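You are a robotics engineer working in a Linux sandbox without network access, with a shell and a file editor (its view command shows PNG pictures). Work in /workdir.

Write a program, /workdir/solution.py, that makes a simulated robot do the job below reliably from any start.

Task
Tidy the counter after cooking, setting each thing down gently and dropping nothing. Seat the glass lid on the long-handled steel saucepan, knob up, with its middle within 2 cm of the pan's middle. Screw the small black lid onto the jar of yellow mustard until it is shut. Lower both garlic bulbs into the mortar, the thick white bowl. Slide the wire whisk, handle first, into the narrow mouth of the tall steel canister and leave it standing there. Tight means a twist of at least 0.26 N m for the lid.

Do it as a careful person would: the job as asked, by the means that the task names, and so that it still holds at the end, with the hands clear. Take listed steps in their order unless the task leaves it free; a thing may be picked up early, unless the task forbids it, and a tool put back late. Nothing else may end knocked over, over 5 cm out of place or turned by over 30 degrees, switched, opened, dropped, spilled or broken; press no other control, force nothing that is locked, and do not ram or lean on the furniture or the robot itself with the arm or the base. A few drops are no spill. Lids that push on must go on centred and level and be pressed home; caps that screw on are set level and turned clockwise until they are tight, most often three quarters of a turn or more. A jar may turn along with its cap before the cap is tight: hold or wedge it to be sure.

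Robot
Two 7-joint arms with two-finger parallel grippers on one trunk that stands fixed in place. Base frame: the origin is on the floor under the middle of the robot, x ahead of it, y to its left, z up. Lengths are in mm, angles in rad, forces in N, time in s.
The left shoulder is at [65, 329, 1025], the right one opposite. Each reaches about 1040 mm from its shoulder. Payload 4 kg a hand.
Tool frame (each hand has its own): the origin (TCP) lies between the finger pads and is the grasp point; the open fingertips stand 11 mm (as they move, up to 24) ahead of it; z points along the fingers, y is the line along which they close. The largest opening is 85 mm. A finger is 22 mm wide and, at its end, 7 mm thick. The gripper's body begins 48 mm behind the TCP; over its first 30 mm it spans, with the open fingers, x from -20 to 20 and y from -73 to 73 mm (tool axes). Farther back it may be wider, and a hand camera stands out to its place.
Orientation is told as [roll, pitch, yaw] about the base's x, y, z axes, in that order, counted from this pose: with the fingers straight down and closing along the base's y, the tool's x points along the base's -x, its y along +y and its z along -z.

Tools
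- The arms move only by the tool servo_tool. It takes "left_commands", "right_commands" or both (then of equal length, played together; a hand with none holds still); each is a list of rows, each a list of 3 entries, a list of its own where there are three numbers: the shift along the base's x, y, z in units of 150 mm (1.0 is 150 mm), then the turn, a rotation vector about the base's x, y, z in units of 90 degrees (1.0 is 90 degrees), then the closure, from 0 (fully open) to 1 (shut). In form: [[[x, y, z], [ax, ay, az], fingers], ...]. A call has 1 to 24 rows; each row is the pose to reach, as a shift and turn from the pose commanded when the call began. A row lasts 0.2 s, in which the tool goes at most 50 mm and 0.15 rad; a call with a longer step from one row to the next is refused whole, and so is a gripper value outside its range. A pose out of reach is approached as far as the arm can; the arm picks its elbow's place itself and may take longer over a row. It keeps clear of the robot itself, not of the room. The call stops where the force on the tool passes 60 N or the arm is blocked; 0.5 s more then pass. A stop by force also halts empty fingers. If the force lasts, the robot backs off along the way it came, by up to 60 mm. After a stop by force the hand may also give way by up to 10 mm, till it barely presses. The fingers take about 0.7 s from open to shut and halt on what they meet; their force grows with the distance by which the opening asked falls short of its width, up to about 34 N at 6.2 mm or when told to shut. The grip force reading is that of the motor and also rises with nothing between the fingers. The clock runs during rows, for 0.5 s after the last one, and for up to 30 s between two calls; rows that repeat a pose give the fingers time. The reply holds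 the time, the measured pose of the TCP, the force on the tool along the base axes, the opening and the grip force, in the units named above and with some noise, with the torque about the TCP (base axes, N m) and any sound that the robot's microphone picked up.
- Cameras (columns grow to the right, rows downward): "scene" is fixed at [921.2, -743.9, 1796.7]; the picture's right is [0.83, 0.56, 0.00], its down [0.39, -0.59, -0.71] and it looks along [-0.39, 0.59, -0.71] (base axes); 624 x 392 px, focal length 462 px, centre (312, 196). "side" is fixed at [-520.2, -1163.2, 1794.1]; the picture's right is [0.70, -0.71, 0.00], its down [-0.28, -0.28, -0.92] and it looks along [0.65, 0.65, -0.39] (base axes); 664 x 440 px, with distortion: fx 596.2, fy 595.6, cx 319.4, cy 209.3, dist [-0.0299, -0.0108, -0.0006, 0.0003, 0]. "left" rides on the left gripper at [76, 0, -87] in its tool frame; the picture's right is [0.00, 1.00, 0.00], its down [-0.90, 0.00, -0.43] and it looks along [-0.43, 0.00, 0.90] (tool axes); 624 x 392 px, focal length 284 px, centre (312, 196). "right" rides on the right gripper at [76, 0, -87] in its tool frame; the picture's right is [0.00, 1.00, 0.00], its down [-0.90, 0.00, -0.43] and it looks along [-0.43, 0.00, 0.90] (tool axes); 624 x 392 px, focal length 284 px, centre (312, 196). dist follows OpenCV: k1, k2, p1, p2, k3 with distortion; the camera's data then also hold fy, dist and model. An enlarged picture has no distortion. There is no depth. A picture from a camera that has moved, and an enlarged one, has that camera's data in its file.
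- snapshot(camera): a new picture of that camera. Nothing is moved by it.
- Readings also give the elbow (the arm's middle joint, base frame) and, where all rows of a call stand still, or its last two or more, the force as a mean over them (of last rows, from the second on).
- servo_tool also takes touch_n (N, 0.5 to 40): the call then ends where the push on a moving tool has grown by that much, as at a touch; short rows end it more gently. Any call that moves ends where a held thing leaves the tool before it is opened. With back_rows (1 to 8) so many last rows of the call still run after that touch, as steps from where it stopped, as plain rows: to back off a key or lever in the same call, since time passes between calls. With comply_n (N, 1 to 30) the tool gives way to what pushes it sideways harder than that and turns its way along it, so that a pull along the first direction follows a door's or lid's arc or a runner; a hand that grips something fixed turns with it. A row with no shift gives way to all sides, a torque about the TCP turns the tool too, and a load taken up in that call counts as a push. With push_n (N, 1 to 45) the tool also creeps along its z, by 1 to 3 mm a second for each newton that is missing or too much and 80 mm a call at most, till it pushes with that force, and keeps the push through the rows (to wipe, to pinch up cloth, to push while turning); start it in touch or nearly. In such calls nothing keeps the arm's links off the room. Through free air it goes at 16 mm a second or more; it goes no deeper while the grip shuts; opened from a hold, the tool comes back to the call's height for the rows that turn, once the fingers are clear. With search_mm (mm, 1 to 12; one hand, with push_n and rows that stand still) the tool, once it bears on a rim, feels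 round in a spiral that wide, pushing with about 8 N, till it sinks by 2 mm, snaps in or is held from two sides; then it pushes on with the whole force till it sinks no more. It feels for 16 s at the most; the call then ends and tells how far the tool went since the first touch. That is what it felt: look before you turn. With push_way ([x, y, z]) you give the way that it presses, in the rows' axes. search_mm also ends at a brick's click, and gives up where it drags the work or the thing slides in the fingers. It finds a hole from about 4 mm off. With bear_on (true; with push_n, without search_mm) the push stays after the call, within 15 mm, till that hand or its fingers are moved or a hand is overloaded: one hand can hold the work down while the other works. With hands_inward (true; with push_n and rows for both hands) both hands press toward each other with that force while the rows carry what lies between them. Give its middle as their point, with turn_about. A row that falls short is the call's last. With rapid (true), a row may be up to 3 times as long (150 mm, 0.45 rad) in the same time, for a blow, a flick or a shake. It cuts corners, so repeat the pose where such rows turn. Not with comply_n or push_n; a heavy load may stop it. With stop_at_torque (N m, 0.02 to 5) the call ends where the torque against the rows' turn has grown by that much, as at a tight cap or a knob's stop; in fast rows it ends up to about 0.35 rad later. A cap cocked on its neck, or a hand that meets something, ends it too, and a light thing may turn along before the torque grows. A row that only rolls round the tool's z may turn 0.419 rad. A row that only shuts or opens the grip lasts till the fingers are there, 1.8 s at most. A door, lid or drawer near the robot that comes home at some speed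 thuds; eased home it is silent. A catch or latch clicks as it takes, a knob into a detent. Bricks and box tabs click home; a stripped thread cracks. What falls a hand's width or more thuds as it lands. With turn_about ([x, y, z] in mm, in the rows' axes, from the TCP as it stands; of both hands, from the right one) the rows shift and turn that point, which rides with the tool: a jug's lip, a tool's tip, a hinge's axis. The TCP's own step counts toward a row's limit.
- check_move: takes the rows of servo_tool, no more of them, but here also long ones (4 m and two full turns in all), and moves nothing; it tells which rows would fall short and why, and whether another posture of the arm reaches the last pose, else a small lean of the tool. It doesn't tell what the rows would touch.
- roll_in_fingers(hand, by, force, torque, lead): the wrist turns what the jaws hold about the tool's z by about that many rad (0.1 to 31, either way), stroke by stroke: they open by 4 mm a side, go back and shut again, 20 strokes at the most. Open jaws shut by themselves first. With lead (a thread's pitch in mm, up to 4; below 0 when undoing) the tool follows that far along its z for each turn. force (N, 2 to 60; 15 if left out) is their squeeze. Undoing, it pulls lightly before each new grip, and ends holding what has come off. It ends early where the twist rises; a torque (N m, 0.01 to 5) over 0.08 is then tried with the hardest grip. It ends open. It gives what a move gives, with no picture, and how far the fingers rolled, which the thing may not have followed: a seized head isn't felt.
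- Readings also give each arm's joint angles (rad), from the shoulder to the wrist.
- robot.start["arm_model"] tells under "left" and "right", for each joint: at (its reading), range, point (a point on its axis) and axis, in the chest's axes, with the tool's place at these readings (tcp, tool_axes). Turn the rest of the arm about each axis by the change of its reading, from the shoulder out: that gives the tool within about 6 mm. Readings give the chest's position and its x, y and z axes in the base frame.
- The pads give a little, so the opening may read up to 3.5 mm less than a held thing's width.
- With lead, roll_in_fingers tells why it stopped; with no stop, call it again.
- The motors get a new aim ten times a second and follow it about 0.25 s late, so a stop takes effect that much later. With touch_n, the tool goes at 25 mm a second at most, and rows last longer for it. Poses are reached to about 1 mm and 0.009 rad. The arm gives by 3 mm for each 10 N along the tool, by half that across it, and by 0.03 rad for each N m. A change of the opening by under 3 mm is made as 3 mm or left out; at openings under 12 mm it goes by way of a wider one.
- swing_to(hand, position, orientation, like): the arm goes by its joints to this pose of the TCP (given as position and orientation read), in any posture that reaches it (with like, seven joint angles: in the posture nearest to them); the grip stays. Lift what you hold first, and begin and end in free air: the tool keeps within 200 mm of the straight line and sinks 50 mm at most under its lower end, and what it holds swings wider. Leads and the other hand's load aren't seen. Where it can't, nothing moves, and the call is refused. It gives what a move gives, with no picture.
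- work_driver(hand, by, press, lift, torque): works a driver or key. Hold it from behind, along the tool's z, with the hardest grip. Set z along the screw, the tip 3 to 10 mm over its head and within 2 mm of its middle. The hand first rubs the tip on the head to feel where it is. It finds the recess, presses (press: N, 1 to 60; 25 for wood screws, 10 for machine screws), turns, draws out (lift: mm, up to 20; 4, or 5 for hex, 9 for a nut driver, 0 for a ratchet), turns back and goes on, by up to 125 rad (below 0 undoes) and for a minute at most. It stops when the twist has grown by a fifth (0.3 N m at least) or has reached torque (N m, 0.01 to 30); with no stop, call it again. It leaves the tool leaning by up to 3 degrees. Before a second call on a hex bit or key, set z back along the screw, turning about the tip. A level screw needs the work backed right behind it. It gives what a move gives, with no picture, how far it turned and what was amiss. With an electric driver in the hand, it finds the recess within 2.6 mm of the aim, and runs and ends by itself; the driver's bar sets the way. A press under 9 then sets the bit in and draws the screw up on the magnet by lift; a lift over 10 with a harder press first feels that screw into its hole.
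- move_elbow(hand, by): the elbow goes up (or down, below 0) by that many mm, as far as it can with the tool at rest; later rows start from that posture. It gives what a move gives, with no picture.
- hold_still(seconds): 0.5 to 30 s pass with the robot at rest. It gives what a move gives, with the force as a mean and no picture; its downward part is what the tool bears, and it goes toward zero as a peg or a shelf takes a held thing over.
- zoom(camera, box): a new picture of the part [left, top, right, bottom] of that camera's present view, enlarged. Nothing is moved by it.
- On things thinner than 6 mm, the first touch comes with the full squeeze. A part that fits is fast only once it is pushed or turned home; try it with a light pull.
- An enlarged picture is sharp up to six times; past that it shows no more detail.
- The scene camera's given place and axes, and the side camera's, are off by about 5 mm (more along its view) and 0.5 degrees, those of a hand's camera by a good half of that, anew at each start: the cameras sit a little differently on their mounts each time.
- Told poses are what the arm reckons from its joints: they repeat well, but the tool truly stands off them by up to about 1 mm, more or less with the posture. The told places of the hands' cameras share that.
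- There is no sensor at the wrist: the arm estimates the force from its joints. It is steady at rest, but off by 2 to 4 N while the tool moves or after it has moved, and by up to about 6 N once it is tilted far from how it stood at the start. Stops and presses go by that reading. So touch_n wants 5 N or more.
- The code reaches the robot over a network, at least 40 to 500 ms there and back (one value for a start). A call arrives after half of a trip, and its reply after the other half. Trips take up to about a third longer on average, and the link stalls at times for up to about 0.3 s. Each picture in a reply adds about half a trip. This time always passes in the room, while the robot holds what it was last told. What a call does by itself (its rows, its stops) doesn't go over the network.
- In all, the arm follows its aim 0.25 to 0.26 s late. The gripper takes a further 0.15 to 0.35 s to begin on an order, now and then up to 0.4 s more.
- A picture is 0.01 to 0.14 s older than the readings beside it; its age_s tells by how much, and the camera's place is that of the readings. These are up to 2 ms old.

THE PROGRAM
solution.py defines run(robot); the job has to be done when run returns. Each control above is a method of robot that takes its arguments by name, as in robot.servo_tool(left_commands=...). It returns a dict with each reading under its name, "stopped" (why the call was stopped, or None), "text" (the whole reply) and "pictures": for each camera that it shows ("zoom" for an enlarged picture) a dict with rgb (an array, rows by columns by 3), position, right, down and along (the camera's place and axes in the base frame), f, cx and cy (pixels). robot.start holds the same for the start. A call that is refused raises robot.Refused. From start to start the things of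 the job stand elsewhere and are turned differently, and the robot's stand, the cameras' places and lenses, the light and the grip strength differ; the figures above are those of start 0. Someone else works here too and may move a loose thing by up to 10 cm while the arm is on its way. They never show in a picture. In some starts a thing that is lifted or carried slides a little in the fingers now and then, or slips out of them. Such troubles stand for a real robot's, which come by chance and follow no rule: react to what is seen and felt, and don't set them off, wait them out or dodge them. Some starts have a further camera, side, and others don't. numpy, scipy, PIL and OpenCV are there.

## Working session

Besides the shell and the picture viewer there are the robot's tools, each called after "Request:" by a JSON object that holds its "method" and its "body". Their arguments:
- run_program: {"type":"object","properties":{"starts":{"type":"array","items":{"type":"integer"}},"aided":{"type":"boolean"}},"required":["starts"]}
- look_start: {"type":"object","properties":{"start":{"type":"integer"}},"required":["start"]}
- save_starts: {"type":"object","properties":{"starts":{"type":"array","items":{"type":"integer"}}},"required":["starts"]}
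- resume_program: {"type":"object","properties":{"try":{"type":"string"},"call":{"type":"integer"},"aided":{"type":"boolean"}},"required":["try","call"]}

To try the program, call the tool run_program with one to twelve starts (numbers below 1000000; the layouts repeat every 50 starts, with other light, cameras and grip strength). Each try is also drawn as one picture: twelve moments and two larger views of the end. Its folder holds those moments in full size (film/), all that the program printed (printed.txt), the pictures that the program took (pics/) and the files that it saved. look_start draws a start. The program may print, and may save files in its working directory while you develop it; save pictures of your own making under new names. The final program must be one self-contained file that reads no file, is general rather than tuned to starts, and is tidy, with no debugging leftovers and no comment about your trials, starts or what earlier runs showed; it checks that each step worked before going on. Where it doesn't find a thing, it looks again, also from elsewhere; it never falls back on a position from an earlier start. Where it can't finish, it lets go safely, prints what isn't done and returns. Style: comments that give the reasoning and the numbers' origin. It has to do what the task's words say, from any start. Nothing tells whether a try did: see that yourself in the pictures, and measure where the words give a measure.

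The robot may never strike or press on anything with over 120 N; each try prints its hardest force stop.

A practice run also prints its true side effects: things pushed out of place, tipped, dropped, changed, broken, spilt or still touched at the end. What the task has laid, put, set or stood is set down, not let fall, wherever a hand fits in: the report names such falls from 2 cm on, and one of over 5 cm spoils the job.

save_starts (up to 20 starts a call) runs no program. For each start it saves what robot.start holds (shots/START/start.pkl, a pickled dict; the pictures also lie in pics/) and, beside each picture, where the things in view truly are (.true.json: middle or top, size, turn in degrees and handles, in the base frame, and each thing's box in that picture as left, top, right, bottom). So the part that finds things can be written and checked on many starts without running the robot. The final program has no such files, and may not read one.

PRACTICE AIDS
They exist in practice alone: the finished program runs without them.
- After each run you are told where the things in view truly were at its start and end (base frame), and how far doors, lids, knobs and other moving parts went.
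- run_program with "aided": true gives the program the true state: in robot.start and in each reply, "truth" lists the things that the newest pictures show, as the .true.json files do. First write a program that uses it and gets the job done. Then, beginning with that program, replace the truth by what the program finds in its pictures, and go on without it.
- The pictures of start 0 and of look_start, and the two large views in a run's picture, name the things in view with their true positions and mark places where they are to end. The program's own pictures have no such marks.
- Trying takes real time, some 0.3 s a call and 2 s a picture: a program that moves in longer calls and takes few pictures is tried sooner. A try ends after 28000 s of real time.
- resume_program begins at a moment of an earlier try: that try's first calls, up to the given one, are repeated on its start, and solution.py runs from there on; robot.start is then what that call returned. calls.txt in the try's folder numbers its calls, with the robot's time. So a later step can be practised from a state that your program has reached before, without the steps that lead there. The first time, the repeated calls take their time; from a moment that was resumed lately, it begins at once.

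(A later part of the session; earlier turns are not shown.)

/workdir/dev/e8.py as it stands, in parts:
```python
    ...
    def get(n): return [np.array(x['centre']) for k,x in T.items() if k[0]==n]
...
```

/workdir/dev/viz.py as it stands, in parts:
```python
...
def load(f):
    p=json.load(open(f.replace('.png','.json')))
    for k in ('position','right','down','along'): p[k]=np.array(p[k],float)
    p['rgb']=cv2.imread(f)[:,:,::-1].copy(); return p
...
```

```bash
cd /workdir; cat src/c_models.py; cat src/d_calib.py
```

```text
# ---------------------------------------------------------------- what the things look like
# Each model scores candidate places (rows of x, y) from about 0 (nothing there) to 1.

def like_cap(views, places, slack, rise=0.0):
    top = above(places, rise + 12)
    return disc(views, top, 20, "black") * rim(views, top, 24.3, slack, 0.12, +1)


def like_lid(views, places, slack, rise=0.0):
    knob = above(places, rise + 55)
    knob = disc(views, knob, 16, "black") * rim(views, knob, KNOB_RADIUS, slack, 0.08, +1)
    band = rim(views, above(places, rise + 12), 82.5, max(slack, 3), 0.05)   # the steel band's inner edge
    return knob * np.clip(0.3 + 1.4 * band, 0, 1)


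def like_pan(views, places, slack):
    # The flared lip's two edges, round an inside that is darker than the counter.
    slack = max(slack, 2)
    lip = rim(views, above(places, 93), 88, slack, 0.05) + rim(views, above(places, 84), 85, slack, 0.05, +1)
    return lip / 2 * np.clip((0.95 - 1.5 * disc(views, above(places, 60), 60, "light")) / 0.15, 0.3, 1)


def like_mortar(views, places, slack):
    # The rim is out of round by 2 mm and barely brighter than the counter, hence the wide slack
    # and the low threshold. Being white all through tells it from the pan and the glass lid.
    slack = max(slack, 3)
    lip = rim(views, above(places, 90), 67.5, slack, 0.02) + rim(views, above(places, 82), 63, slack, 0.02, +1)
    dark = share(views, above(places, 90)[:, None] + 65 * spokes(24), "black")
    return lip / 2 * (1 - dark) * (1 - disc(views, above(places, 70), 50, "black")) ** 2


def like_canister(views, places, slack):
    mouth = above(places, CANISTER_HEIGHT)
    return disc(views, mouth, 16, "black") * rim(views, mouth, MOUTH_RADIUS, slack, 0.1, +1)


def like_jar(views, places, slack):
    # The mustard stands 55 high; the glass neck over it shows as a thin ring.
    filling = disc(views, above(places, 50), 17, "mustard")
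    around = share(views, above(places, 35)[:, None] + 42 * spokes(16), "mustard")
    glass = rim(views, above(places, 83), 23, slack, 0.05) + rim(views, above(places, 55), 28.8, slack, 0.05)
    return filling * (1 - around) * (0.4 + 0.35 * glass)


def like_garlic(views, places, slack, rise=0.0):
    # The floor is as warm as garlic, so the paler ground and the ring of shade round it count too.
    middle, slack = above(places, rise + 14), max(slack, 3)
    ground = share(views, middle[:, None] + 28 * spokes(16), "garlic")
    shade = rim(views, middle, 22, slack, 0.03, -1) + rim(views, above(places, rise + 10), 28, slack, 0.02, +1)
    return disc(views, middle, 19, "garlic") * (1 - 0.8 * ground) * np.maximum(0.2 + 0.65 * shade, 0)


def like_toaster(views, places, slack):
    # Only an obstacle: two black slots in its top, 166 by 32, running away from the robot.
    top = above(places, TOASTER_HEIGHT)[:, None]
    slots = grid(np.linspace(-76, 76, 7), [-38, -18, 18, 38], [0])
    steel = np.concatenate([grid(np.linspace(-76, 76, 5), [-56, 0, 56], [0]),
                            grid([-102, -94, 94], [-36, -20, 20, 36], [0])])
    return share(views, top + slots, "black") * (1 - share(views, top + steel, "black")) ** 2


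def like_whisk(views, butts, ways, slack):
    """Scores whisks that run from these butts along these unit vectors."""
    # The wires' outline: distance from the butt, half width.
    profile = np.array([[172, 5.5], [187, 9.5], [202, 13.5], [217, 17.5], [232, 21.5], [247, 25.3],
                        [262, 27.5], [274, 24.5], [285, 16], [291, 7]])
    slope = np.gradient(profile, axis=0)
    slope /= np.linalg.norm(slope, axis=1, keepdims=True)
    stations = np.linspace(8, HANDLE_LENGTH - 8, 8)
    handle, wires = [], []
    for view in views:
        side = unit(np.cross(ways, butts + 150 * ways - view.position))[:, None]
        side = np.concatenate([side, -side], 1)[:, :, None]
        butt, way = butts[:, None, None], ways[:, None, None]

        def match(points, outward, faint, sign):
            outward = np.broadcast_to(outward, points.shape)
            shape = len(butts), -1, 3
            return edges(view, points.reshape(shape), outward.reshape(shape), slack, faint, sign)

        handle.append(match(butt + stations[:, None] * way + 6.5 * side, side, 0.03, 0))
        wires.append(match(butt + profile[:, :1] * way + (profile[:, 1:] + 0.4 * slack + 0.5) * side,
                           slope[:, :1] * side - slope[:, 1:] * way, 0.02, +1))
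    return np.sqrt(np.maximum(pooled(handle), 0)) * pooled(wires)


def lying(poses):
    """Butts and ways of whisks that lie on the counter, from rows of middle x, y and heading.

    The heading is in units of 0.4 degrees, which move the ends by 1 mm. The whisk rests on its
    butt and its wires, so it rises by 4 degrees.
    """
    angle = np.radians(0.4 * poses[:, 2])
    ways = unit(np.stack([np.cos(angle), np.sin(angle), np.full(len(poses), 0.075)], -1))
    return above(poses, 19) - WHISK_LENGTH / 2 * ways, ways


def whisk_candidates(views, low, high, count=1):
    """The best lying whisks with the handle in a rectangle, as (score, butt, way), the best first."""
    # First the handle alone, which with its shade is a dark bar on the counter.
    middle, span = (np.add(low, high)) / 2, np.linalg.norm(np.subtract(high, low)) / 2
    bars = []
    for angle in range(0, 180, 5):
        along, across = heading(angle), heading(angle + 90)
        places = middle + grid(np.arange(-span, span, 36), np.arange(-span, span, 5)) @ [along[:2], across[:2]]
        places = places[((places > low) & (places < high)).all(1)]
        line = above(places, 12)[:, None] + np.linspace(-50, 50, 4)[:, None] * along
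        left, centre, right = [share(views, line + offset * across, "light") for offset in (24, 0, -24)]
        darker = np.minimum(left, right) - centre - np.abs(left - right) / 2
        bars += [(min(darker[i], 0.12), places[i], angle) for i in np.argsort(-darker)[:6]]
    # Then the whole of it, from either end of each bar.
    poses = np.array([[*(place + shift * heading(angle + back)[:2]), (angle + back) / 0.4]
                      for _, place, angle in bars for back in (0, 180) for shift in range(30, 110, 10)])

    def score(tried, slack):
        return like_whisk(views, *lying(tried), max(slack, 2))

    scores, found = score(poses, 7), []
    for _ in range(count + 4):
        peak = poses[np.argmax(scores)]
        scores[(np.hypot(*(poses - peak)[:, :2].T) < 25) & (np.abs(poses[:, 2] - peak[2]) < 30)] = -1
        pose, value = climb(score, climb(score, peak, [4] * 3, 4)[0], [4] * 3, 0.5)
        found.append((value, *[part[0] for part in lying(pose[None])]))
    return sorted(found, key=lambda item: -item[0])[:count]


def front_edge(views):
    """Where the counter begins (x): the wooden floor shows before it, with the colour of garlic."""
    xs = np.arange(300, 650, 3.0)
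    line = above(grid(xs, np.linspace(-400, 300, 30)), 0).reshape(len(xs), -1, 3)
    floor = [share(views, line + offset * X, "garlic") for offset in (-18, -8, 8, 18)]
    return float(xs[np.argmax(floor[0] + floor[1] - floor[2] - floor[3])])


def candidates(model, views, low, high, count=1, step=4.0):
    """The best places for a model within a rectangle, as (score, place), the best first."""
    places = grid(np.arange(low[0], high[0], step), np.arange(low[1], high[1], step))
    scores = np.concatenate([model(views, part, step) for part in np.array_split(places, len(places) // 4000 + 1)])
    found = []
    for _ in range(count + 2):
        peak = places[np.argmax(scores)]
        scores[np.hypot(*(places - peak).T) < 36] = -1
        place, _ = climb(lambda tried, slack: model(views, tried, slack), peak, [step / 2] * 2, 0.3)
        found.append((float(model(views, place[None], 3.0)[0]), place))
    return sorted(found, key=lambda item: -item[0])[:count]


def camera_fix(picture, opening):
    """A hand camera's mounting error, from where the open fingertips show in its picture.

    The told camera is off by some 3 mm, more than the cap or the mortar forgives. The pads' dark
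    outline has a known place and lies about as far away as the things to be gripped. The picture's
    camera must be given in the tool frame.
    """
    view, tip, half = View(picture), fingertip(opening), opening / 2
    lines = (([-11, half, tip - 29], [-11, half, tip - 6], -Y),                  # the pad's far edge
             ([-5, half, tip], [6, half, tip], -Y),                              # its end
             ([10, half + 2, tip - 2.1], [10, half + 5, tip - 2.1], Z),          # its rounded near corner
             ([11, half + 6.25, tip - 8], [11, half + 6.25, tip - 4], Y))        # its back

    def finger(fixes, slack, side):
        total = 0
        for start, end, outward in lines:
            points = np.linspace(start, end, 10)
            points = np.array([points, points + unit(np.subtract(end, start)), points + outward]) * [1, side, 1]
            local = (points - view.position) @ view.axes.T - fixes[:, None, None, :3]
            # Picture places as complex numbers, so that a roll is a product.
            flat = (local[..., 0] + 1j * local[..., 1]) / local[..., 2] \
                * np.exp(1j * np.radians(fixes[:, 3]))[:, None, None]
            normal = 1j * (flat[:, 1] - flat[:, 0])
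            normal *= np.sign((normal.conj() * (flat[:, 2] - flat[:, 0])).real) / abs(normal)
            pixels = view.centre + view.focal * np.stack([flat[:, 0].real, flat[:, 0].imag], -1)
            slope = sample(view.slopes(2 * slack), pixels)
            total = total + (slope[..., 0] * normal.real + slope[..., 1] * normal.imag).mean(-1)
        return np.maximum(total, 0)

    # Searching along the line of sight to the fingers, 1 in 4 below the camera's own axis, keeps
    # their place in the picture and their size apart.
    shear = np.eye(4)
    shear[2, 1] = 0.25

    def score(tried, slack):
        return finger(tried @ shear, slack, 1) * finger(tried @ shear, slack, -1)

    coarse = grid(*[np.arange(-8, 8.1, 0.8)] * 2, np.arange(-12, 12.1, 1.5), [0])
    return climb(score, coarse[np.argmax(score(coarse, 1.0))], [0.5, 0.5, 1.0, 0.25], 0.04)[0] @ shear
```

```bash
cd /workdir; cat dev/base.py; cat dev/kin.py; cat dev/data.py; cat dev/tab.py; cat dev/show.sh; cat solution.py
```

```text
import numpy as np, pickle, time
from scipy.spatial.transform import Rotation as Rot
R0=np.diag([-1.,1.,-1.])
def tool_R(o): return Rot.from_euler('xyz',o).as_matrix()@R0
def tool_o(R): return Rot.from_matrix(R@R0).as_euler('xyz')
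def rv(v): return Rot.from_rotvec(v).as_matrix()
def pose(az,tilt,roll=0.):
    """tool pointing toward azimuth az (deg), tilted from straight down by tilt; roll 0 = camera on the far side"""
    return rv([0,0,np.radians(az)])@rv([0,-np.radians(tilt),0])@rv([0,0,np.pi+np.radians(roll)])@R0
class B:
    def __init__(s,robot):
        s.r=robot; s.last=robot.start; s.g={'left':0.,'right':0.}; s.n=0
        for h in s.g: s.g[h]=0. if s.last.get(h+'_grip_force',0)<5 else 1.
    def P(s,h): return np.array(s.last[h+'_position'],float)
    def R(s,h): return tool_R(s.last[h+'_orientation'])
    def keep(s,r):
        if 'left_position' in r or 'right_position' in r:
            s.last={**s.last,**r}
        return r
    def move(s,h,p=None,R=None,g=None,step=40,astep=0.13,rot=None,verbose=True,**kw):
        p0,Ra=s.P(h),s.R(h)
        p=p0 if p is None else np.array(p,float); R=Ra if R is None else R
        w=Rot.from_matrix(R@Ra.T).as_rotvec() if rot is None else np.array(rot,float)
        if g is not None: s.g[h]=g
        n=int(max(1,np.ceil(np.linalg.norm(p-p0)/step),np.ceil(np.linalg.norm(w)/astep)))
        k=0
        while k<n:
            m=min(24,n-k)
            rows=[[list((p-p0)*i/n/150),list(w*i/n/(np.pi/2)),s.g[h]] for i in range(1,m+1)]
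            r=s.keep(s.r.servo_tool(**{h+'_commands':rows},**kw)); k+=m
            if r['stopped']: break
        if verbose: s.say(h,r,p)
        return r
    def say(s,h,r,p=None):
        print(h,'t',r.get('clock'),'want',None if p is None else np.round(p,1),'at',r.get(h+'_position'),'o',r.get(h+'_orientation'),'F',r.get(h+'_wrist_force'),'T',r.get(h+'_torque'),'w',r.get(h+'_gripper_width'),r.get(h+'_grip_force'),'q',r.get(h+'_joint angles'),'el',r.get(h+'_elbow'),'STOP' if r['stopped'] else '',r['stopped'] or '',list(r.get('pictures',{})))
    def grip(s,h,g):
        s.g[h]=g
        r=s.keep(s.r.servo_tool(**{h+'_commands':[[[0,0,0],[0,0,0],g]]})); s.say(h,r); return r
    def swing(s,h,p,R,like=None):
        kw={} if like is None else {'like':list(map(float,like))}
        r=s.keep(s.r.swing_to(hand=h,position=list(map(float,p)),orientation=list(map(float,tool_o(R))),**kw)); s.say(h,r,p); return r
    def campose(s,cp,R): return np.array(cp)-R@np.array([76,0,-87.])
    def zoomat(s,cam,p,rad,pic=None):
        if pic is None:
            R=s.R(cam); pos=s.P(cam)+R@np.array([76,0,-87.]); ri,dn,al=R@[0,1,0],R@[-.9029,0,-.4299],R@[-.4299,0,.9029]; f,cx,cy=s.r.start['pictures'][cam]['f'],312,196
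        else: pos,ri,dn,al,f,cx,cy=[pic[k] for k in ('position','right','down','along','f','cx','cy')]
        d=np.array(p)-pos; z=d@al; u=cx+f*(d@ri)/z; v=cy+f*(d@dn)/z; k=f*rad/z
        return s.r.zoom(camera=cam,box=[int(max(0,u-k*1.59)),int(max(0,v-k)),int(min(624,u+k*1.59)),int(min(392,v+k))])
    def truth(s,name,cam='scene'):
        r=s.r.snapshot(camera=cam); t=r['truth']
        t=t['things'] if isinstance(t,dict) else t
        o=[x for x in t if x['name']==name]; print('   TRUTH',[{k:v for k,v in x.items() if k not in('box',)} for x in o]); return o
class Arm:
    def __init__(s,start,h):
        m=start['arm_model'][h]; c=np.array(start['chest position']); A=np.array(start['chest axes'])
        s.at=np.array(m['at']); s.ax=np.array(m['axis'])@A; s.pt=np.array(m['point'])@A+c
        s.ax/=np.linalg.norm(s.ax,axis=1)[:,None]
        s.lo,s.hi=np.array(m['range']).T; s.tcp=np.array(m['tcp'])@A+c; s.Rt=(np.array(m['tool_axes'])@A).T
    def fk(s,q):
        R=np.eye(3); t=np.zeros(3); P=[];X=[]
        for i in range(7):
            P.append(R@s.pt[i]+t); X.append(R@s.ax[i])
            Ri=rv(s.ax[i]*(q[i]-s.at[i]))
            t=R@(s.pt[i]-Ri@s.pt[i])+t; R=R@Ri
        return R@s.tcp+t,R@s.Rt,np.array(P),np.array(X)
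    def ik(s,p,R,q,it=80):
        q=np.array(q,float)
        for _ in range(it):
            a,Ra,P,X=s.fk(q)
            e=np.r_[(np.array(p)-a)/300,Rot.from_matrix(R@Ra.T).as_rotvec()]
            if np.linalg.norm(e)<1e-4: break
            J=np.r_[np.cross(X,a-P).T/300,X.T]
            d=J.T@np.linalg.solve(J@J.T+1e-3*np.eye(6),e)
            d*=min(1,0.3/np.abs(d).max())
            q=np.clip(q+d,s.lo,s.hi)
        return q,np.linalg.norm(e)
import pickle,glob,numpy as np
def sets():
    for f in sorted(glob.glob('/workdir/runs/01[234]_start*/data.pkl')):
        d=pickle.load(open(f,'rb')); d['n']=int(f.split('start')[1].split('/')[0]); yield d
def truth(l):
    t=l['truth']; t=t['things'] if isinstance(t,dict) else t
    o={}
    for x in t: o.setdefault(x['name'],[]).append(np.array(x['centre']))
    return o
_sets=sets
def sets():
    from scipy.spatial.transform import Rotation
    for d in _sets():
        for h in ('left','right'):
            L=[l for l in d['log'] if l['hand']==h]
            A=lambda p:np.array([p['right'],p['down'],p['along']])
            t=np.median([(l['pic']['position']-l['P'])@l['R'] for l in L],0)
            C=Rotation.from_matrix([A(l['pic'])@l['R'] for l in L]).mean().as_matrix()
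            for l in L:
                l['R']=A(l['pic']).T@C; l['P']=l['pic']['position']-l['R']@t
        yield d
import json,glob,sys,pickle
for s in range(50):
    try: st=pickle.load(open(f'shots/{s}/start.pkl','rb'))
    except: continue
    th={}
    for f in sorted(glob.glob(f'shots/{s}/pics/*.true.json')):
        for t in json.load(open(f))['things']:
            th[(t['name'],tuple(t['centre']))]=t
    print('---',s,list(st['pictures']),st['pictures']['scene']['position'],st['pictures']['scene']['f'],st['left_position'],st['right_position'], st['chest position'])
    for k in sorted(th):
        t=th[k]
        if 'toaster' in k[0] and 'cancel' not in k[0]: continue
        print('   ',k[0].ljust(16),t['centre'],t.get('size'),t.get('yaw'),t.get('tilt'),t.get('foot_top_z'),t.get('handles',''))
#!/bin/bash
# show.sh scale cols files...
s=$1; c=$2; shift 2
python3 /workdir/dev/mont.py /tmp/m1.png $c "$@"
python3 -c "
import cv2; a=cv2.imread('/tmp/m1.png'); cv2.imwrite('/tmp/m1.png',cv2.resize(a,None,fx=$s,fy=$s,interpolation=cv2.INTER_AREA))"
import numpy as np, pickle, time
from scipy.spatial.transform import Rotation as Rot
QUIET=True
R0=np.diag([-1.,1.,-1.])
def tool_R(o): return Rot.from_euler('xyz',o).as_matrix()@R0
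def tool_o(R): return Rot.from_matrix(R@R0).as_euler('xyz')
def rv(v): return Rot.from_rotvec(v).as_matrix()
def pose(az,tilt,roll=0.):
    """tool pointing toward azimuth az (deg), tilted from straight down by tilt; roll 0 = camera on the far side"""
    return rv([0,0,np.radians(az)])@rv([0,-np.radians(tilt),0])@rv([0,0,np.pi+np.radians(roll)])@R0
class B:
    def __init__(s,robot):
        s.r=robot; s.last=robot.start; s.g={'left':0.,'right':0.}; s.n=0
        for h in s.g: s.g[h]=0. if s.last.get(h+'_grip_force',0)<5 else 1.
    def P(s,h): return np.array(s.last[h+'_position'],float)
    def R(s,h): return tool_R(s.last[h+'_orientation'])
    def keep(s,r):
        if 'left_position' in r or 'right_position' in r:
            s.last={**s.last,**r}
        return r
    def move(s,h,p=None,R=None,g=None,step=40,astep=0.13,rot=None,verbose=True,**kw):
        p0,Ra=s.P(h),s.R(h)
        p=p0 if p is None else np.array(p,float); R=Ra if R is None else R
        w=Rot.from_matrix(R@Ra.T).as_rotvec() if rot is None else np.array(rot,float)
        if g is not None: s.g[h]=g
        n=int(max(1,np.ceil(np.linalg.norm(p-p0)/step),np.ceil(np.linalg.norm(w)/astep)))
        k=0
        while k<n:
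            m=min(24,n-k)
            rows=[[list((p-p0)*i/n/150),list(w*i/n/(np.pi/2)),s.g[h]] for i in range(1,m+1)]
            r=s.keep(s.r.servo_tool(**{h+'_commands':rows},**kw)); k+=m
            if r['stopped']: break
        if verbose: s.say(h,r,p)
        return r
    def say(s,h,r,p=None):
        if not QUIET: print(h,'t',r.get('clock'),'want',None if p is None else np.round(p,1),'at',r.get(h+'_position'),'o',r.get(h+'_orientation'),'F',r.get(h+'_wrist_force'),'T',r.get(h+'_torque'),'w',r.get(h+'_gripper_width'),r.get(h+'_grip_force'),'q',r.get(h+'_joint angles'),'el',r.get(h+'_elbow'),'STOP' if r['stopped'] else '',r['stopped'] or '',list(r.get('pictures',{})))
    def grip(s,h,g):
        s.g[h]=g
        r=s.keep(s.r.servo_tool(**{h+'_commands':[[[0,0,0],[0,0,0],g]]})); s.say(h,r); return r
    def swing(s,h,p,R,like=None):
        kw={} if like is None else {'like':list(map(float,like))}
        r=s.keep(s.r.swing_to(hand=h,position=list(map(float,p)),orientation=list(map(float,tool_o(R))),**kw)); s.say(h,r,p); return r
    def campose(s,cp,R): return np.array(cp)-R@np.array([76,0,-87.])
    def zoomat(s,cam,p,rad,pic=None):
        if pic is None:
            R=s.R(cam); pos=s.P(cam)+R@np.array([76,0,-87.]); ri,dn,al=R@[0,1,0],R@[-.9029,0,-.4299],R@[-.4299,0,.9029]; f,cx,cy=s.r.start['pictures'][cam]['f'],312,196
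        else: pos,ri,dn,al,f,cx,cy=[pic[k] for k in ('position','right','down','along','f','cx','cy')]
        d=np.array(p)-pos; z=d@al; u=cx+f*(d@ri)/z; v=cy+f*(d@dn)/z; k=f*rad/z
        return s.r.zoom(camera=cam,box=[int(max(0,u-k*1.59)),int(max(0,v-k)),int(min(624,u+k*1.59)),int(min(392,v+k))])
    def truth(s,name,cam='scene'):
        r=s.r.snapshot(camera=cam); t=r['truth']
        t=t['things'] if isinstance(t,dict) else t
        o=[x for x in t if x['name']==name]; print('   TRUTH',[{k:v for k,v in x.items() if k not in('box',)} for x in o]); return o
import json
def run(robot):
    b=B(robot); rng=np.random.default_rng(int(abs(robot.start['pictures']['scene']['position'][0])*10))
    T={}; log=[]
    def note(t):
        for x in (t['things'] if isinstance(t,dict) else t): T[(x['name'],tuple(x['centre']))]=x
    def snap(h,tag):
        r=robot.snapshot(camera=h); note(r['truth']); p=r['pictures'][h]
        log.append(dict(tag=tag,hand=h,pic=p,P=b.P(h),R=b.R(h),w=b.last[h+'_gripper_width'],truth=r['truth']))
    note(robot.start['truth'])
    R=pose(0,42)
    for h,y in (('left',260),('right',-380)):
        b.swing(h,b.campose([540,y,1400],R),R,[0,0,0,1.2,0,1.2,0])
    snap('left','survey'); snap('right','survey')
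    R=pose(-10,42); b.move('left',b.campose([540,20,1400],R),R); snap('left','survey'); b.move('left',[480,300,1280],R)
    R=pose(10,42); b.move('right',b.campose([540,-140,1400],R),R); snap('right','survey')
    def get(n): return [np.array(x['centre']) for k,x in T.items() if k[0]==n]
    def look(h,tag,c,tilt,d,spread=8):
        sh=np.array([60,330 if h=='left' else -330]); az=np.degrees(np.arctan2(c[1]-sh[1],c[0]-sh[0]))
        R=pose(az,tilt); p=np.array(c)-d*R[:,2]+np.r_[rng.normal(0,spread,2),0]
        p0=b.P(h); b.move(h,[p0[0],p0[1],max(p0[2],1150)],verbose=False) if p0[2]<1150 else 0
        b.move(h,[p[0],p[1],max(p[2],1150)],R,verbose=False); b.move(h,p,R); snap(h,tag)
    c=get('whisk')[0]; look('right','whisk',[c[0]+60,c[1],936],15,110)
    for c in get('garlic bulb'): look('right','garlic',[c[0],c[1],934],35,110)
    c=get('mortar')[0]; look('right','mortar',[c[0],c[1],1006],50,120)
    c=get('steel canister')[0]; look('right','canister',[c[0],c[1],1095],30,110)
    b.move('right',[450,-380,1280],pose(0,30))
    c=get('saucepan lid')[0]; look('left','glass',[c[0],c[1],967],32,110)
    c=get('saucepan')[0]; look('left','pan',[c[0],c[1]-83,1012],40,130)
    c=get('lid')[0]; look('left','cap',[c[0],c[1],928],0,110,4)
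    c=get('mustard jar')[0]; look('left','jar',[c[0],c[1],1001],25,110)
    for l in log:
        for k in ('position','right','down','along'): l['pic'][k]=np.array(l['pic'][k])
    pickle.dump(dict(log=log,T=list(T.values())),open('data.pkl','wb'))
```

```bash
cd /workdir; python3 dev/tab.py | head -60; cat dev/t_cal.py; cat dev/t_sur.py; cat dev/t_vis.py; for f in dev/e{3,4,5,6,7,8}.py; do echo "== $f"; cat $f; done | head -220
```

```text
--- 0 ['scene', 'right', 'left', 'side'] [ 921.2 -743.9 1796.7] 462.4 [373.7, 335.5, 1129.4] [373.8, -335.9, 1129.5] [-0.1, -0.2, 1024.9]
    garlic bulb      [612.0, -89.0, 937.0] [47.0, 48.0, 44.0] 70.0 0 [915.0, 959.0] 
    garlic bulb      [735.0, -89.0, 937.0] [48.0, 48.0, 44.0] -164.0 3 [913.0, 960.0] 
    lid              [550.0, 60.0, 921.0] [51.0, 51.0, 13.0] -90.0 0 [915.0, 928.0] 
    mortar           [860.0, -37.0, 960.0] [140.0, 136.0, 91.0] 80.0 0 [915.0, 1006.0] 
    mustard jar      [650.0, 90.0, 958.0] [60.0, 60.0, 86.0] -90.0 0 [915.0, 1001.0] 
    saucepan         [770.0, 253.0, 964.0] [344.0, 178.0, 97.0] 90.0 0 [915.0, 1012.0] [[770.0, 363.0, 1000.0]]
    saucepan lid     [590.0, 260.0, 944.0] [180.0, 180.0, 58.0] -90.0 0 [915.0, 973.0] [[590.0, 260.0, 967.0]]
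    sponge           [650.0, -570.0, 931.0] None None None None 
    steel canister   [620.0, -462.0, 1005.0] [58.0, 58.0, 180.0] -55.0 0 [915.0, 1095.0] 
    toaster cancel button [725.0, -330.0, 953.0] None None None None [[723.0, -330.0, 953.0]]
    whisk            [698.0, -173.0, 932.0] [54.0, 54.0, 294.0] 101.0 86 [887.0, 978.0] 
--- 1 ['scene', 'right', 'left', 'side'] [ 209.9  684.9 1753.3] 385.8 [373.8, 335.7, 1129.3] [373.4, -335.3, 1129.5] [0.1, 0.1, 1024.7]
    garlic bulb      [616.0, 22.0, 937.0] [47.0, 48.0, 44.0] -66.0 0 [915.0, 959.0] 
    garlic bulb      [732.0, -50.0, 937.0] [48.0, 48.0, 44.0] -77.0 3 [913.0, 960.0] 
    lid              [600.0, 110.0, 921.0] [51.0, 51.0, 13.0] -90.0 0 [915.0, 928.0] 
    mortar           [920.0, 27.0, 960.0] [140.0, 136.0, 91.0] 15.0 0 [915.0, 1006.0] 
    mustard jar      [700.0, 140.0, 958.0] [60.0, 60.0, 86.0] -90.0 0 [915.0, 1001.0] 
    saucepan         [820.0, 303.0, 964.0] [344.0, 178.0, 97.0] 90.0 0 [915.0, 1012.0] [[820.0, 413.0, 1000.0]]
    saucepan lid     [640.0, 310.0, 944.0] [180.0, 180.0, 58.0] -90.0 0 [915.0, 973.0] [[640.0, 310.0, 967.0]]
    sponge           [700.0, -520.0, 931.0] None None None None 
    steel canister   [651.0, -390.0, 1005.0] [58.0, 58.0, 180.0] -106.0 0 [915.0, 1095.0] 
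    whisk            [748.0, -123.0, 932.0] [54.0, 54.0, 294.0] 101.0 86 [887.0, 978.0] 
--- 2 ['scene', 'right', 'left', 'side'] [ 959.  -628.8 1838. ] 471.0 [373.5, 335.3, 1129.2] [373.3, -335.4, 1129.5] [0.0, -0.1, 1024.8]
    garlic bulb      [595.0, -97.0, 937.0] [47.0, 48.0, 44.0] 175.0 0 [915.0, 959.0] 
    garlic bulb      [635.0, 4.0, 937.0] [48.0, 48.0, 44.0] -81.0 3 [913.0, 960.0] 
    lid              [550.0, 60.0, 921.0] [51.0, 51.0, 13.0] -90.0 0 [915.0, 928.0] 
    mortar           [799.0, -46.0, 960.0] [140.0, 136.0, 91.0] 68.0 0 [915.0, 1006.0] 
    mustard jar      [626.0, 91.0, 958.0] [60.0, 60.0, 86.0] -95.0 0 [915.0, 1001.0] 
    saucepan         [770.0, 253.0, 964.0] [344.0, 178.0, 97.0] 90.0 0 [915.0, 1012.0] [[770.0, 363.0, 1000.0]]
    saucepan lid     [590.0, 260.0, 944.0] [180.0, 180.0, 58.0] -90.0 0 [915.0, 973.0] [[590.0, 260.0, 967.0]]
    sponge           [650.0, -570.0, 931.0] None None None None 
    steel canister   [524.0, -402.0, 1005.0] [58.0, 58.0, 180.0] 81.0 0 [915.0, 1095.0] 
    toaster cancel button [725.0, -330.0, 953.0] None None None None [[723.0, -330.0, 953.0]]
    whisk            [698.0, -173.0, 932.0] [54.0, 54.0, 294.0] 101.0 86 [887.0, 978.0] 
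--- 3 ['scene', 'right', 'left', 'side'] [ 853.  -612.3 1928.6] 479.9 [373.7, 335.3, 1129.4] [373.5, -335.9, 1129.3] [-0.1, -0.0, 1024.7]
    garlic bulb      [596.0, 26.0, 937.0] [47.0, 48.0, 44.0] -25.0 0 [915.0, 959.0] 
    garlic bulb      [675.0, 15.0, 937.0] [48.0, 48.0, 44.0] 121.0 3 [913.0, 960.0] 
    lid              [550.0, 110.0, 921.0] [51.0, 51.0, 13.0] -90.0 0 [915.0, 928.0] 
    mortar           [854.0, 13.0, 960.0] [140.0, 136.0, 91.0] -114.0 0 [915.0, 1006.0] 
    mustard jar      [625.0, 113.0, 958.0] [60.0, 60.0, 86.0] 169.0 0 [915.0, 1001.0] 
    saucepan         [770.0, 303.0, 964.0] [344.0, 178.0, 97.0] 90.0 0 [915.0, 1012.0] [[770.0, 413.0, 1000.0]]
    saucepan lid     [590.0, 310.0, 944.0] [180.0, 180.0, 58.0] -90.0 0 [915.0, 973.0] [[590.0, 310.0, 967.0]]
    sponge           [650.0, -520.0, 931.0] None None None None 
    steel canister   [567.0, -384.0, 1005.0] [58.0, 58.0, 180.0] 26.0 0 [915.0, 1095.0] 
    whisk            [698.0, -123.0, 932.0] [54.0, 54.0, 294.0] 101.0 86 [887.0, 978.0] 
--- 4 ['scene', 'right', 'left', 'side'] [ 796.6 -746.  1672.1] 525.3 [374.0, 335.0, 1129.1] [373.8, -335.2, 1129.4] [0.2, 0.1, 1024.8]
    garlic bulb      [524.0, 58.0, 937.0] [48.0, 48.0, 44.0] 177.0 3 [913.0, 960.0] 
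    garlic bulb      [592.0, 7.0, 937.0] [47.0, 48.0, 44.0] -173.0 0 [915.0, 959.0] 
    lid              [550.0, 160.0, 921.0] [51.0, 51.0, 13.0] -90.0 0 [915.0, 928.0] 
    mortar           [846.0, 54.0, 960.0] [140.0, 136.0, 91.0] 160.0 0 [915.0, 1006.0] 
    mustard jar      [667.0, 58.0, 958.0] [60.0, 60.0, 86.0] 100.0 0 [915.0, 1001.0] 
    saucepan         [770.0, 353.0, 964.0] [344.0, 178.0, 97.0] 90.0 0 [915.0, 1012.0] [[770.0, 463.0, 1000.0]]
    saucepan lid     [590.0, 360.0, 944.0] [180.0, 180.0, 58.0] -90.0 0 [915.0, 973.0] [[590.0, 360.0, 967.0]]
    sponge           [650.0, -470.0, 931.0] None None None None 
    steel canister   [605.0, -299.0, 1005.0] [58.0, 58.0, 180.0] -101.0 0 [915.0, 1095.0] 
    toaster cancel button [725.0, -230.0, 953.0] None None None None [[723.0, -230.0, 953.0]]
    whisk            [698.0, -73.0, 932.0] [54.0, 54.0, 294.0] 101.0 86 [887.0, 978.0] 
--- 5 ['scene', 'right', 'left', 'side'] [ 766.6 -513.3 1822.2] 450.3 [374.0, 335.7, 1129.1] [372.9, -335.6, 1128.9] [-0.0, 0.0, 1024.9]
    garlic bulb      [476.0, -55.0, 937.0] [47.0, 48.0, 44.0] -144.0 0 [915.0, 959.0] 
import sys; sys.path.insert(0,'dev')
from t_vis import *
exec(open('src/d_calib.py').read())
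F={}; E={}; DF=[]
def cf(L):
    l=L[0]; p=dict(l['pic']); p['rgb']=np.mean([x['pic']['rgb'] for x in L],0); p['position']=(p['position']-l['P'])@l['R']
    for k in ('right','down','along'): p[k]=p[k]@l['R']
    return camera_fix(p,l['w'])
for d in sets():
    for h in ('left','right'):
        L=[l for l in d['log'] if l['hand']==h]
        f=cf(L); f2=cf(L[1:3]); DF.append(f-f2)
        F[d['n'],h]=f
    for l in d['log'][4:]:
        if l['tag'] not in M: continue
        m,name,dy=M[l['tag']]
        c=min(truth(l)[name],key=lambda c:np.linalg.norm(c-l['P']-110*l['R'][:,2]))[:2]+[0,dy]
        (s,p),(s2,p2)=candidates(m,[view(l,F[d['n'],l['hand']])],c-130,c+130,2)
        if l['tag']=='garlic': s,p=candidates(m,[view(l,F[d['n'],l['hand']])],c-30,c+30,1)[0]
        a=l['R'][:,0].copy(); a[2]=0; a=unit(a)[:2]
        E.setdefault(l['tag'],[]).append([(p-c)@a,(p-c)@[-a[1],a[0]],s,s2])
pickle.dump(F,open('dev/fix.pkl','wb'))
print(np.mean(list(F.values()),0),np.std(list(F.values()),0))
for k,e in E.items():
    e=np.array(e); print(k,'mean',e[:,:2].mean(0).round(2),'sd',e[:,:2].std(0).round(2),'max',np.abs(e[:,:2]).max(0).round(1),'score',e[:,2].min().round(2),np.median(e[:,2]).round(2),'second',e[:,3].max().round(2))
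print('repeat',np.std(DF,0),np.abs(DF).max(0))
import sys; sys.path.insert(0,'dev')
from t_vis import *
F=pickle.load(open('dev/fix.pkl','rb'))
D=list(sets()); VV=[[view(l,F[d['n'],l['hand']]) for l in d['log'][:4]] for d in D]
for k in sys.argv[1:]:
    m,name,dy=M[k]; E=[];S=[];FP=[]
    for d,V in zip(D,VV):
        T={}
        for l in d['log'][:4]:
            for c in truth(l).get(name,[]): T[tuple(c)]=c[:2]+[0,dy]
        n=len(T); c=candidates(m,V,(420,-650),(1050,500),n+1)
        if not n: continue
        E+=[min((p-t for t in T.values()),key=np.linalg.norm) for s,p in c[:n]]; S+=[s for s,p in c[:n]]
        near=min(d['T'],key=lambda x:apart(x['centre'],c[n][1]))
        FP.append((round(c[n][0],2),round(c[n-1][0],2),d['n'],c[n][1].round().tolist(),near['name'],round(apart(near['centre'],c[n][1]))))
    E=np.array(E); print(k,'err',E.mean(0).round(1),E.std(0).round(1),np.abs(E).max(0).round(1),'scores',np.sort(S)[[0,1,2,len(S)//2]].round(2)); print('    ',sorted(FP)[::-1][:4])
import sys,time; sys.path.insert(0,'dev')
from data import *
exec(''.join(open(f'src/{n}.py').read() for n in ('a_head','b_vision','c_models')))
def view(l,fix=(0,0,0,0)):
    return View(l['pic'],[l['P']+p@l['R'].T for p in hand_parts(l['w'])],fix)
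M={'cap':(like_cap,'lid',0),'glass':(like_lid,'saucepan lid',0),'pan':(like_pan,'saucepan',-83),'mortar':(like_mortar,'mortar',0),'canister':(like_canister,'steel canister',0),'jar':(like_jar,'mustard jar',0),'garlic':(like_garlic,'garlic bulb',0),'toaster':(like_toaster,'toaster',0)}
if __name__=='__main__':
  for k in sys.argv[1:]:
    m,name,dy=M[k]; out=[]; t0=time.time()
    for d in sets():
        V=[view(l) for l in d['log'][:4]]; T={}
        for l in d['log'][:4]:
            for c in truth(l).get(name,[]): T[tuple(c)]=c[:2]+[0,dy]
        n=len(T); c=candidates(m,V,(400,-650),(1050,500),n+1)
        e=[min((p-t for t in T.values()),key=np.linalg.norm) for s,p in c[:n]]
        out.append(f"{d['n']}:"+' '.join(f'{s:.2f}' for s,p in c)+''.join(f'({x[0]:.0f},{x[1]:.0f})' for x in e))
    print(k,round((time.time()-t0)/19,1),'s',' | '.join(out))
== dev/e3.py
def run(robot):
    b=B(robot)
    for h,sg in (('left',1),('right',-1)):
        b.swing(h,[420,sg*330,1200],pose(0,20),[0,-0.1,0,1.57,0,1.3,0])
    h='left'
    R=pose(-10,32); z=R[:,2]; k=np.array([590,260,967.]); g=k-10*z
    b.move(h,g-100*z,R,g=0.15); robot.snapshot(camera=h)
    b.move(h,g,R,step=20); r=robot.hold_still(seconds=0.5); b.say(h,r); b.grip(h,1); robot.snapshot(camera=h)
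    b.move(h,g+[0,0,125],R,step=20); r=robot.hold_still(seconds=0.5); b.say(h,r); robot.snapshot(camera=h); b.truth('saucepan lid')
    d=np.array([180,-90,0])
    b.move(h,g+d+[0,0,125],R); robot.snapshot(camera=h)
    r=b.move(h,g+d+[0,0,70],R,step=4,touch_n=6); print(r['text'][:300]); b.truth('saucepan lid')
    b.grip(h,0.15); b.move(h,b.P(h)-80*z,R); b.truth('saucepan lid',h)
    # cap
    R=pose(-25,0); c=np.array([550,60,938.])
    b.move(h,[560,100,1150],R); b.move(h,c+[0,0,80],R); robot.snapshot(camera=h)
    b.move(h,c,R,step=20); b.grip(h,1); robot.snapshot(camera=h)
    b.move(h,c+[0,0,110],R,step=20); b.truth('lid',h)
    j=np.array([650,90,938.])
    b.move(h,j+[0,0,110],R); b.move(h,j+[0,0,92],R);robot.snapshot(camera=h)
    r=b.move(h,j+[0,0,60],R,step=2,touch_n=6); print(r['text']); b.truth('lid',h)
== dev/e4.py
def run(robot):
    b=B(robot); h='left'
    r=b.keep(robot.hold_still(seconds=0.5)); b.say(h,r); b.g[h]=1
    def tr():
        t=robot.snapshot(camera='right')['truth']; t=t['things'] if isinstance(t,dict) else t
        print('   ',[(x['name'],x['centre'],x['yaw'],x['tilt'],x['foot_top_z']) for x in t if x['name'] in('lid','mustard jar')],[x for x in t if 'cap' in x['name']])
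    RL=pose(-55,0)
    b.move(h,[540,220,1100],RL)
    R=pose(35,75); z=R[:,2]; g=np.array([650,90,915+42])-8*z
    b.move('right',g-100*z+[0,0,110],R); b.move('right',g-100*z,R); tr()
    robot.snapshot(camera='left')
    b.move('right',g,R,step=15); b.grip('right',1); tr()
    j=np.array([650,90,938.])
    b.move(h,j+[0,0,120],RL); b.move(h,j+[0,0,92],RL);tr()
    r=b.move(h,j+[0,0,70],RL,step=2,touch_n=6); tr()
    for i in range(3):
        r=b.keep(robot.roll_in_fingers(hand=h,by=6.0,force=30,torque=0.45,lead=4)); b.say(h,r); print(r['text'].split('chest axes')[1][55:]); print([k for k in r if k not in robot.start]); tr()
    robot.snapshot(camera='scene')
== dev/e5.py
def run(robot):
    b=B(robot)
    for h,sg in (('left',1),('right',-1)):
        b.swing(h,[420,sg*330,1200],pose(0,20),[0,-0.1,0,1.57,0,1.3,0])
    h='right'
    def tr(name,cam='right'):
        t=robot.snapshot(camera=cam)['truth']; t=t['things'] if isinstance(t,dict) else t
        print('   ',[(x['name'],x['centre'],x['yaw'],x['tilt'],x['foot_top_z']) for x in t if x['name'] in name])
    for c,u in (([735,-89,934],28),([612,-89,934],28)):
        R=pose(20,33); z=R[:,2]; g=np.array(c)-14*z
        b.move(h,g+[-40,0,150],R,g=0.15); b.move(h,g-40*z,R); b.move(h,g,R,step=15); b.grip(h,1); tr(['garlic bulb'])
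        b.move(h,g+[0,0,120],R)
        m=np.array([860,-37,915.])+u*np.array([np.cos(.35),np.sin(.35),0])
        b.move(h,m+[0,0,125]-14*z,R); tr(['garlic bulb'])
        b.move(h,m+[0,0,85]-14*z,R)
        b.move(h,m+[0,0,30]-14*z,R,step=4,touch_n=5); tr(['garlic bulb','mortar'])
        b.grip(h,1-(b.last['right_gripper_width']+8)/85); tr(['garlic bulb','mortar'])
        b.move(h,b.P(h)+[-30,-10,100],R); tr(['garlic bulb','mortar'])
    a=np.radians(2.7); d=np.array([np.cos(a),np.sin(a),0]); c=np.array([698,-173,0])+d*(212-147)+[0,0,936]
    R=pose(2.7,10); z=R[:,2]; g=c-10*z
    b.move(h,g-90*z+[-20,0,0],R,g=0.2); tr(['whisk']); b.move(h,g,R,step=15); b.grip(h,1); tr(['whisk'])
    b.move(h,g+[0,0,30],R,step=10); tr(['whisk'])
    b.move(h,g+[-100,0,200],R,step=20); tr(['whisk']);robot.snapshot(camera='scene')
== dev/e6.py
def run(robot):
    b=B(robot); h='right'
    r=b.keep(robot.hold_still(seconds=0.5)); b.g[h]=1
    def tr(name,cam='right'):
        t=robot.snapshot(camera=cam)['truth']; t=t['things'] if isinstance(t,dict) else t
        o=[x for x in t if x['name'] in name]
        print('   ',[(x['name'],x['centre'],x['yaw'],x['tilt'],x['foot_top_z']) for x in o]); return o
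    b.move(h,[620,-250,1330],pose(2.7,40))
    R=pose(40,90); z=R[:,2]
    b.move('left',[430,-50,1250],pose(-60,70))
    robot.snapshot(camera='left')
    g=np.array([620,-462,1335])-10*z
    b.move(h,g,R); tr(['whisk']); o=tr(['whisk'],'left')
    b.move(h,g-[0,0,60],R,step=5,touch_n=5); tr(['whisk'],'left')
    b.move(h,g-[0,0,170],R,step=10); tr(['whisk'],'left')
    b.move(h,g-[0,0,215],R,step=4,touch_n=5); tr(['whisk','steel canister'],'left'); tr(['whisk'])
    b.grip(h,0);  tr(['whisk','steel canister'],'left')
    b.move(h,b.P(h)-70*z,R); tr(['whisk','steel canister']); robot.snapshot(camera='scene')
== dev/e7.py
def run(robot):
    b=B(robot); h='left'
    r=b.keep(robot.hold_still(seconds=0.5)); b.g[h]=1
    def tr():
        t=robot.snapshot(camera='right')['truth']; t=t['things'] if isinstance(t,dict) else t
        print('   ',[(x['name'],x['centre'],x['yaw'],x['tilt'],x['foot_top_z']) for x in t if x['name'] in('lid','mustard jar')])
    RL=pose(-100,0); j=np.array([650,90.5,938.])
    b.move(h,j+[0,0,92],RL)
    for off in ([0,0],[1.5,0],[0,3],[4.5,0],[0,-6],[-3,0]):
        o=np.r_[off,0]; print(off)
        b.move(h,j+o+[0,0,92],RL,verbose=False)
        r=b.move(h,j+o+[0,0,70],RL,step=2,touch_n=6); tr()
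        if off!=[-3,0]: b.move(h,b.P(h)+[0,0,12],RL,verbose=False)
    r=b.keep(robot.roll_in_fingers(hand=h,by=9.0,force=30,torque=0.45,lead=4)); b.say(h,r); print(r['text'].split('chest axes')[1][55:]); tr()
== dev/e8.py
import json
def run(robot):
    b=B(robot); rng=np.random.default_rng(int(abs(robot.start['pictures']['scene']['position'][0])*10))
    T={}; log=[]
    def note(t):
        for x in (t['things'] if isinstance(t,dict) else t): T[(x['name'],tuple(x['centre']))]=x
    def snap(h,tag):
        r=robot.snapshot(camera=h); note(r['truth']); p=r['pictures'][h]
        log.append(dict(tag=tag,hand=h,pic=p,P=b.P(h),R=b.R(h),w=b.last[h+'_gripper_width'],truth=r['truth']))
    note(robot.start['truth'])
    R=pose(0,42)
    for h,y in (('left',260),('right',-380)):
        b.swing(h,b.campose([540,y,1400],R),R,[0,0,0,1.2,0,1.2,0])
    snap('left','survey'); snap('right','survey')
    R=pose(-10,42); b.move('left',b.campose([540,20,1400],R),R); snap('left','survey'); b.move('left',[480,300,1280],R)
    R=pose(10,42); b.move('right',b.campose([540,-140,1400],R),R); snap('right','survey')
    def get(n): return [np.array(x['centre']) for k,x in T.items() if k[0]==n]
    def look(h,tag,c,tilt,d,spread=8):
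        sh=np.array([60,330 if h=='left' else -330]); az=np.degrees(np.arctan2(c[1]-sh[1],c[0]-sh[0]))
        R=pose(az,tilt); p=np.array(c)-d*R[:,2]+np.r_[rng.normal(0,spread,2),0]
        p0=b.P(h); b.move(h,[p0[0],p0[1],max(p0[2],1150)],verbose=False) if p0[2]<1150 else 0
        b.move(h,[p[0],p[1],max(p[2],1150)],R,verbose=False); b.move(h,p,R); snap(h,tag)
    c=get('whisk')[0]; look('right','whisk',[c[0]+60,c[1],936],15,110)
    for c in get('garlic bulb'): look('right','garlic',[c[0],c[1],934],35,110)
    c=get('mortar')[0]; look('right','mortar',[c[0],c[1],1006],50,120)
    c=get('steel canister')[0]; look('right','canister',[c[0],c[1],1095],30,110)
    b.move('right',[450,-380,1280],pose(0,30))
    c=get('saucepan lid')[0]; look('left','glass',[c[0],c[1],967],32,110)
    c=get('saucepan')[0]; look('left','pan',[c[0],c[1]-83,1012],40,130)
    c=get('lid')[0]; look('left','cap',[c[0],c[1],928],0,110,4)
    c=get('mustard jar')[0]; look('left','jar',[c[0],c[1],1001],25,110)
    for l in log:
        for k in ('position','right','down','along'): l['pic'][k]=np.array(l['pic'][k])
    pickle.dump(dict(log=log,T=list(T.values())),open('data.pkl','wb'))Traceback (most recent call last):
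  File "/workdir/dev/tab.py", line 9, in <module>
    print('---',s,list(st['pictures']),st['pictures']['scene']['position'],st['pictures']['scene']['f'],st['left_position'],st['right_position'], st['chest position'])
    ~~~~~^^^^^^^^^^^^^^^^^^^^^^^^^^^^^^^^^^^^^^^^^^^^^^^^^^^^^^^^^^^^^^^^^^^^^^^^^^^^^^^^^^^^^^^^^^^^^^^^^^^^^^^^^^^^^^^^^^^^^^^^^^^^^^^^^^^^^^^^^^^^^^^^^^^^^^^^^^^^^^
BrokenPipeError: [Errno 32] Broken pipe
```

View /workdir/start0/pics/000_scene.png

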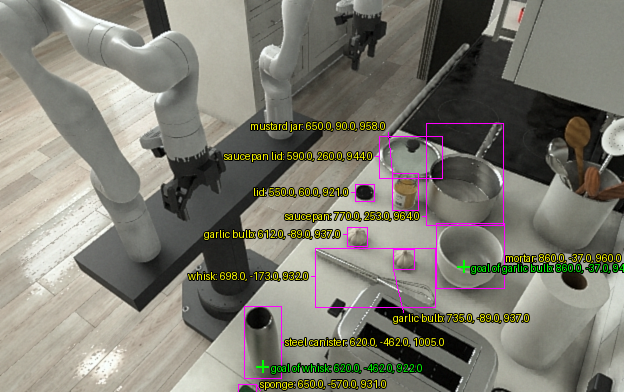

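```bash
cd /workdir; cat > dev/lay.py <<'E'
import json,glob,pickle,numpy as np
def layout(s):
    th={}
    for f in sorted(glob.glob(f'/workdir/shots/{s}/pics/*.true.json')):
        for t in json.load(open(f))['things']:
            th[(t['name'],tuple(t['centre']))]=t
    o={}
    for k,t in th.items(): o.setdefault(k[0],[]).append(np.array(t['centre']))
    return o
if __name__=='__main__':
    import cv2
    S=0.42; W,H=int(1000*S),int(640*S); im=np.full((H*5,W*4,3),255,np.uint8)
    for s in range(20):
        o=layout(s); t=np.full((H,W,3),255,np.uint8)
        P=lambda p:(int((500-p[1])*S),int((1060-p[0])*S))
        lid=o['saucepan lid'][0]; sh=lid[:2]-[590,260]
        cv2.line(t,P([490+sh[0],500]),P([490+sh[0],-500]),(0,0,0),1)
        cv2.rectangle(t,P(np.array([728,-272])+sh),P(np.array([996,-448])+sh),(128,128,128),1)
        for n,r,c in (('saucepan lid',90,(200,200,0)),('mortar',70,(120,120,120)),('mustard jar',30,(0,180,220)),('lid',25,(0,0,0)),('garlic bulb',24,(0,0,255)),('steel canister',29,(255,0,0))):
            for p in o.get(n,[]): cv2.circle(t,P(p),int(r*S),c,2)
        cv2.circle(t,P(o['saucepan'][0]-[0,83,0]),int(89*S),(80,80,80),2)
        w=o['whisk'][0]; cv2.line(t,P(w-[147,7,0]),P(w+[147,7,0]),(0,128,0),4); cv2.circle(t,P(w+[115,5,0]),int(27*S),(0,128,0),1)
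        cv2.putText(t,str(s),(5,15),0,0.5,(0,0,0)); cv2.rectangle(t,(0,0),(W-1,H-1),(0,0,0),1)
        im[s//4*H:s//4*H+H,s%4*W:s%4*W+W]=t
    cv2.imwrite('/tmp/lay.png',im)
E
python3 dev/lay.py
```

```text
(no output)
```

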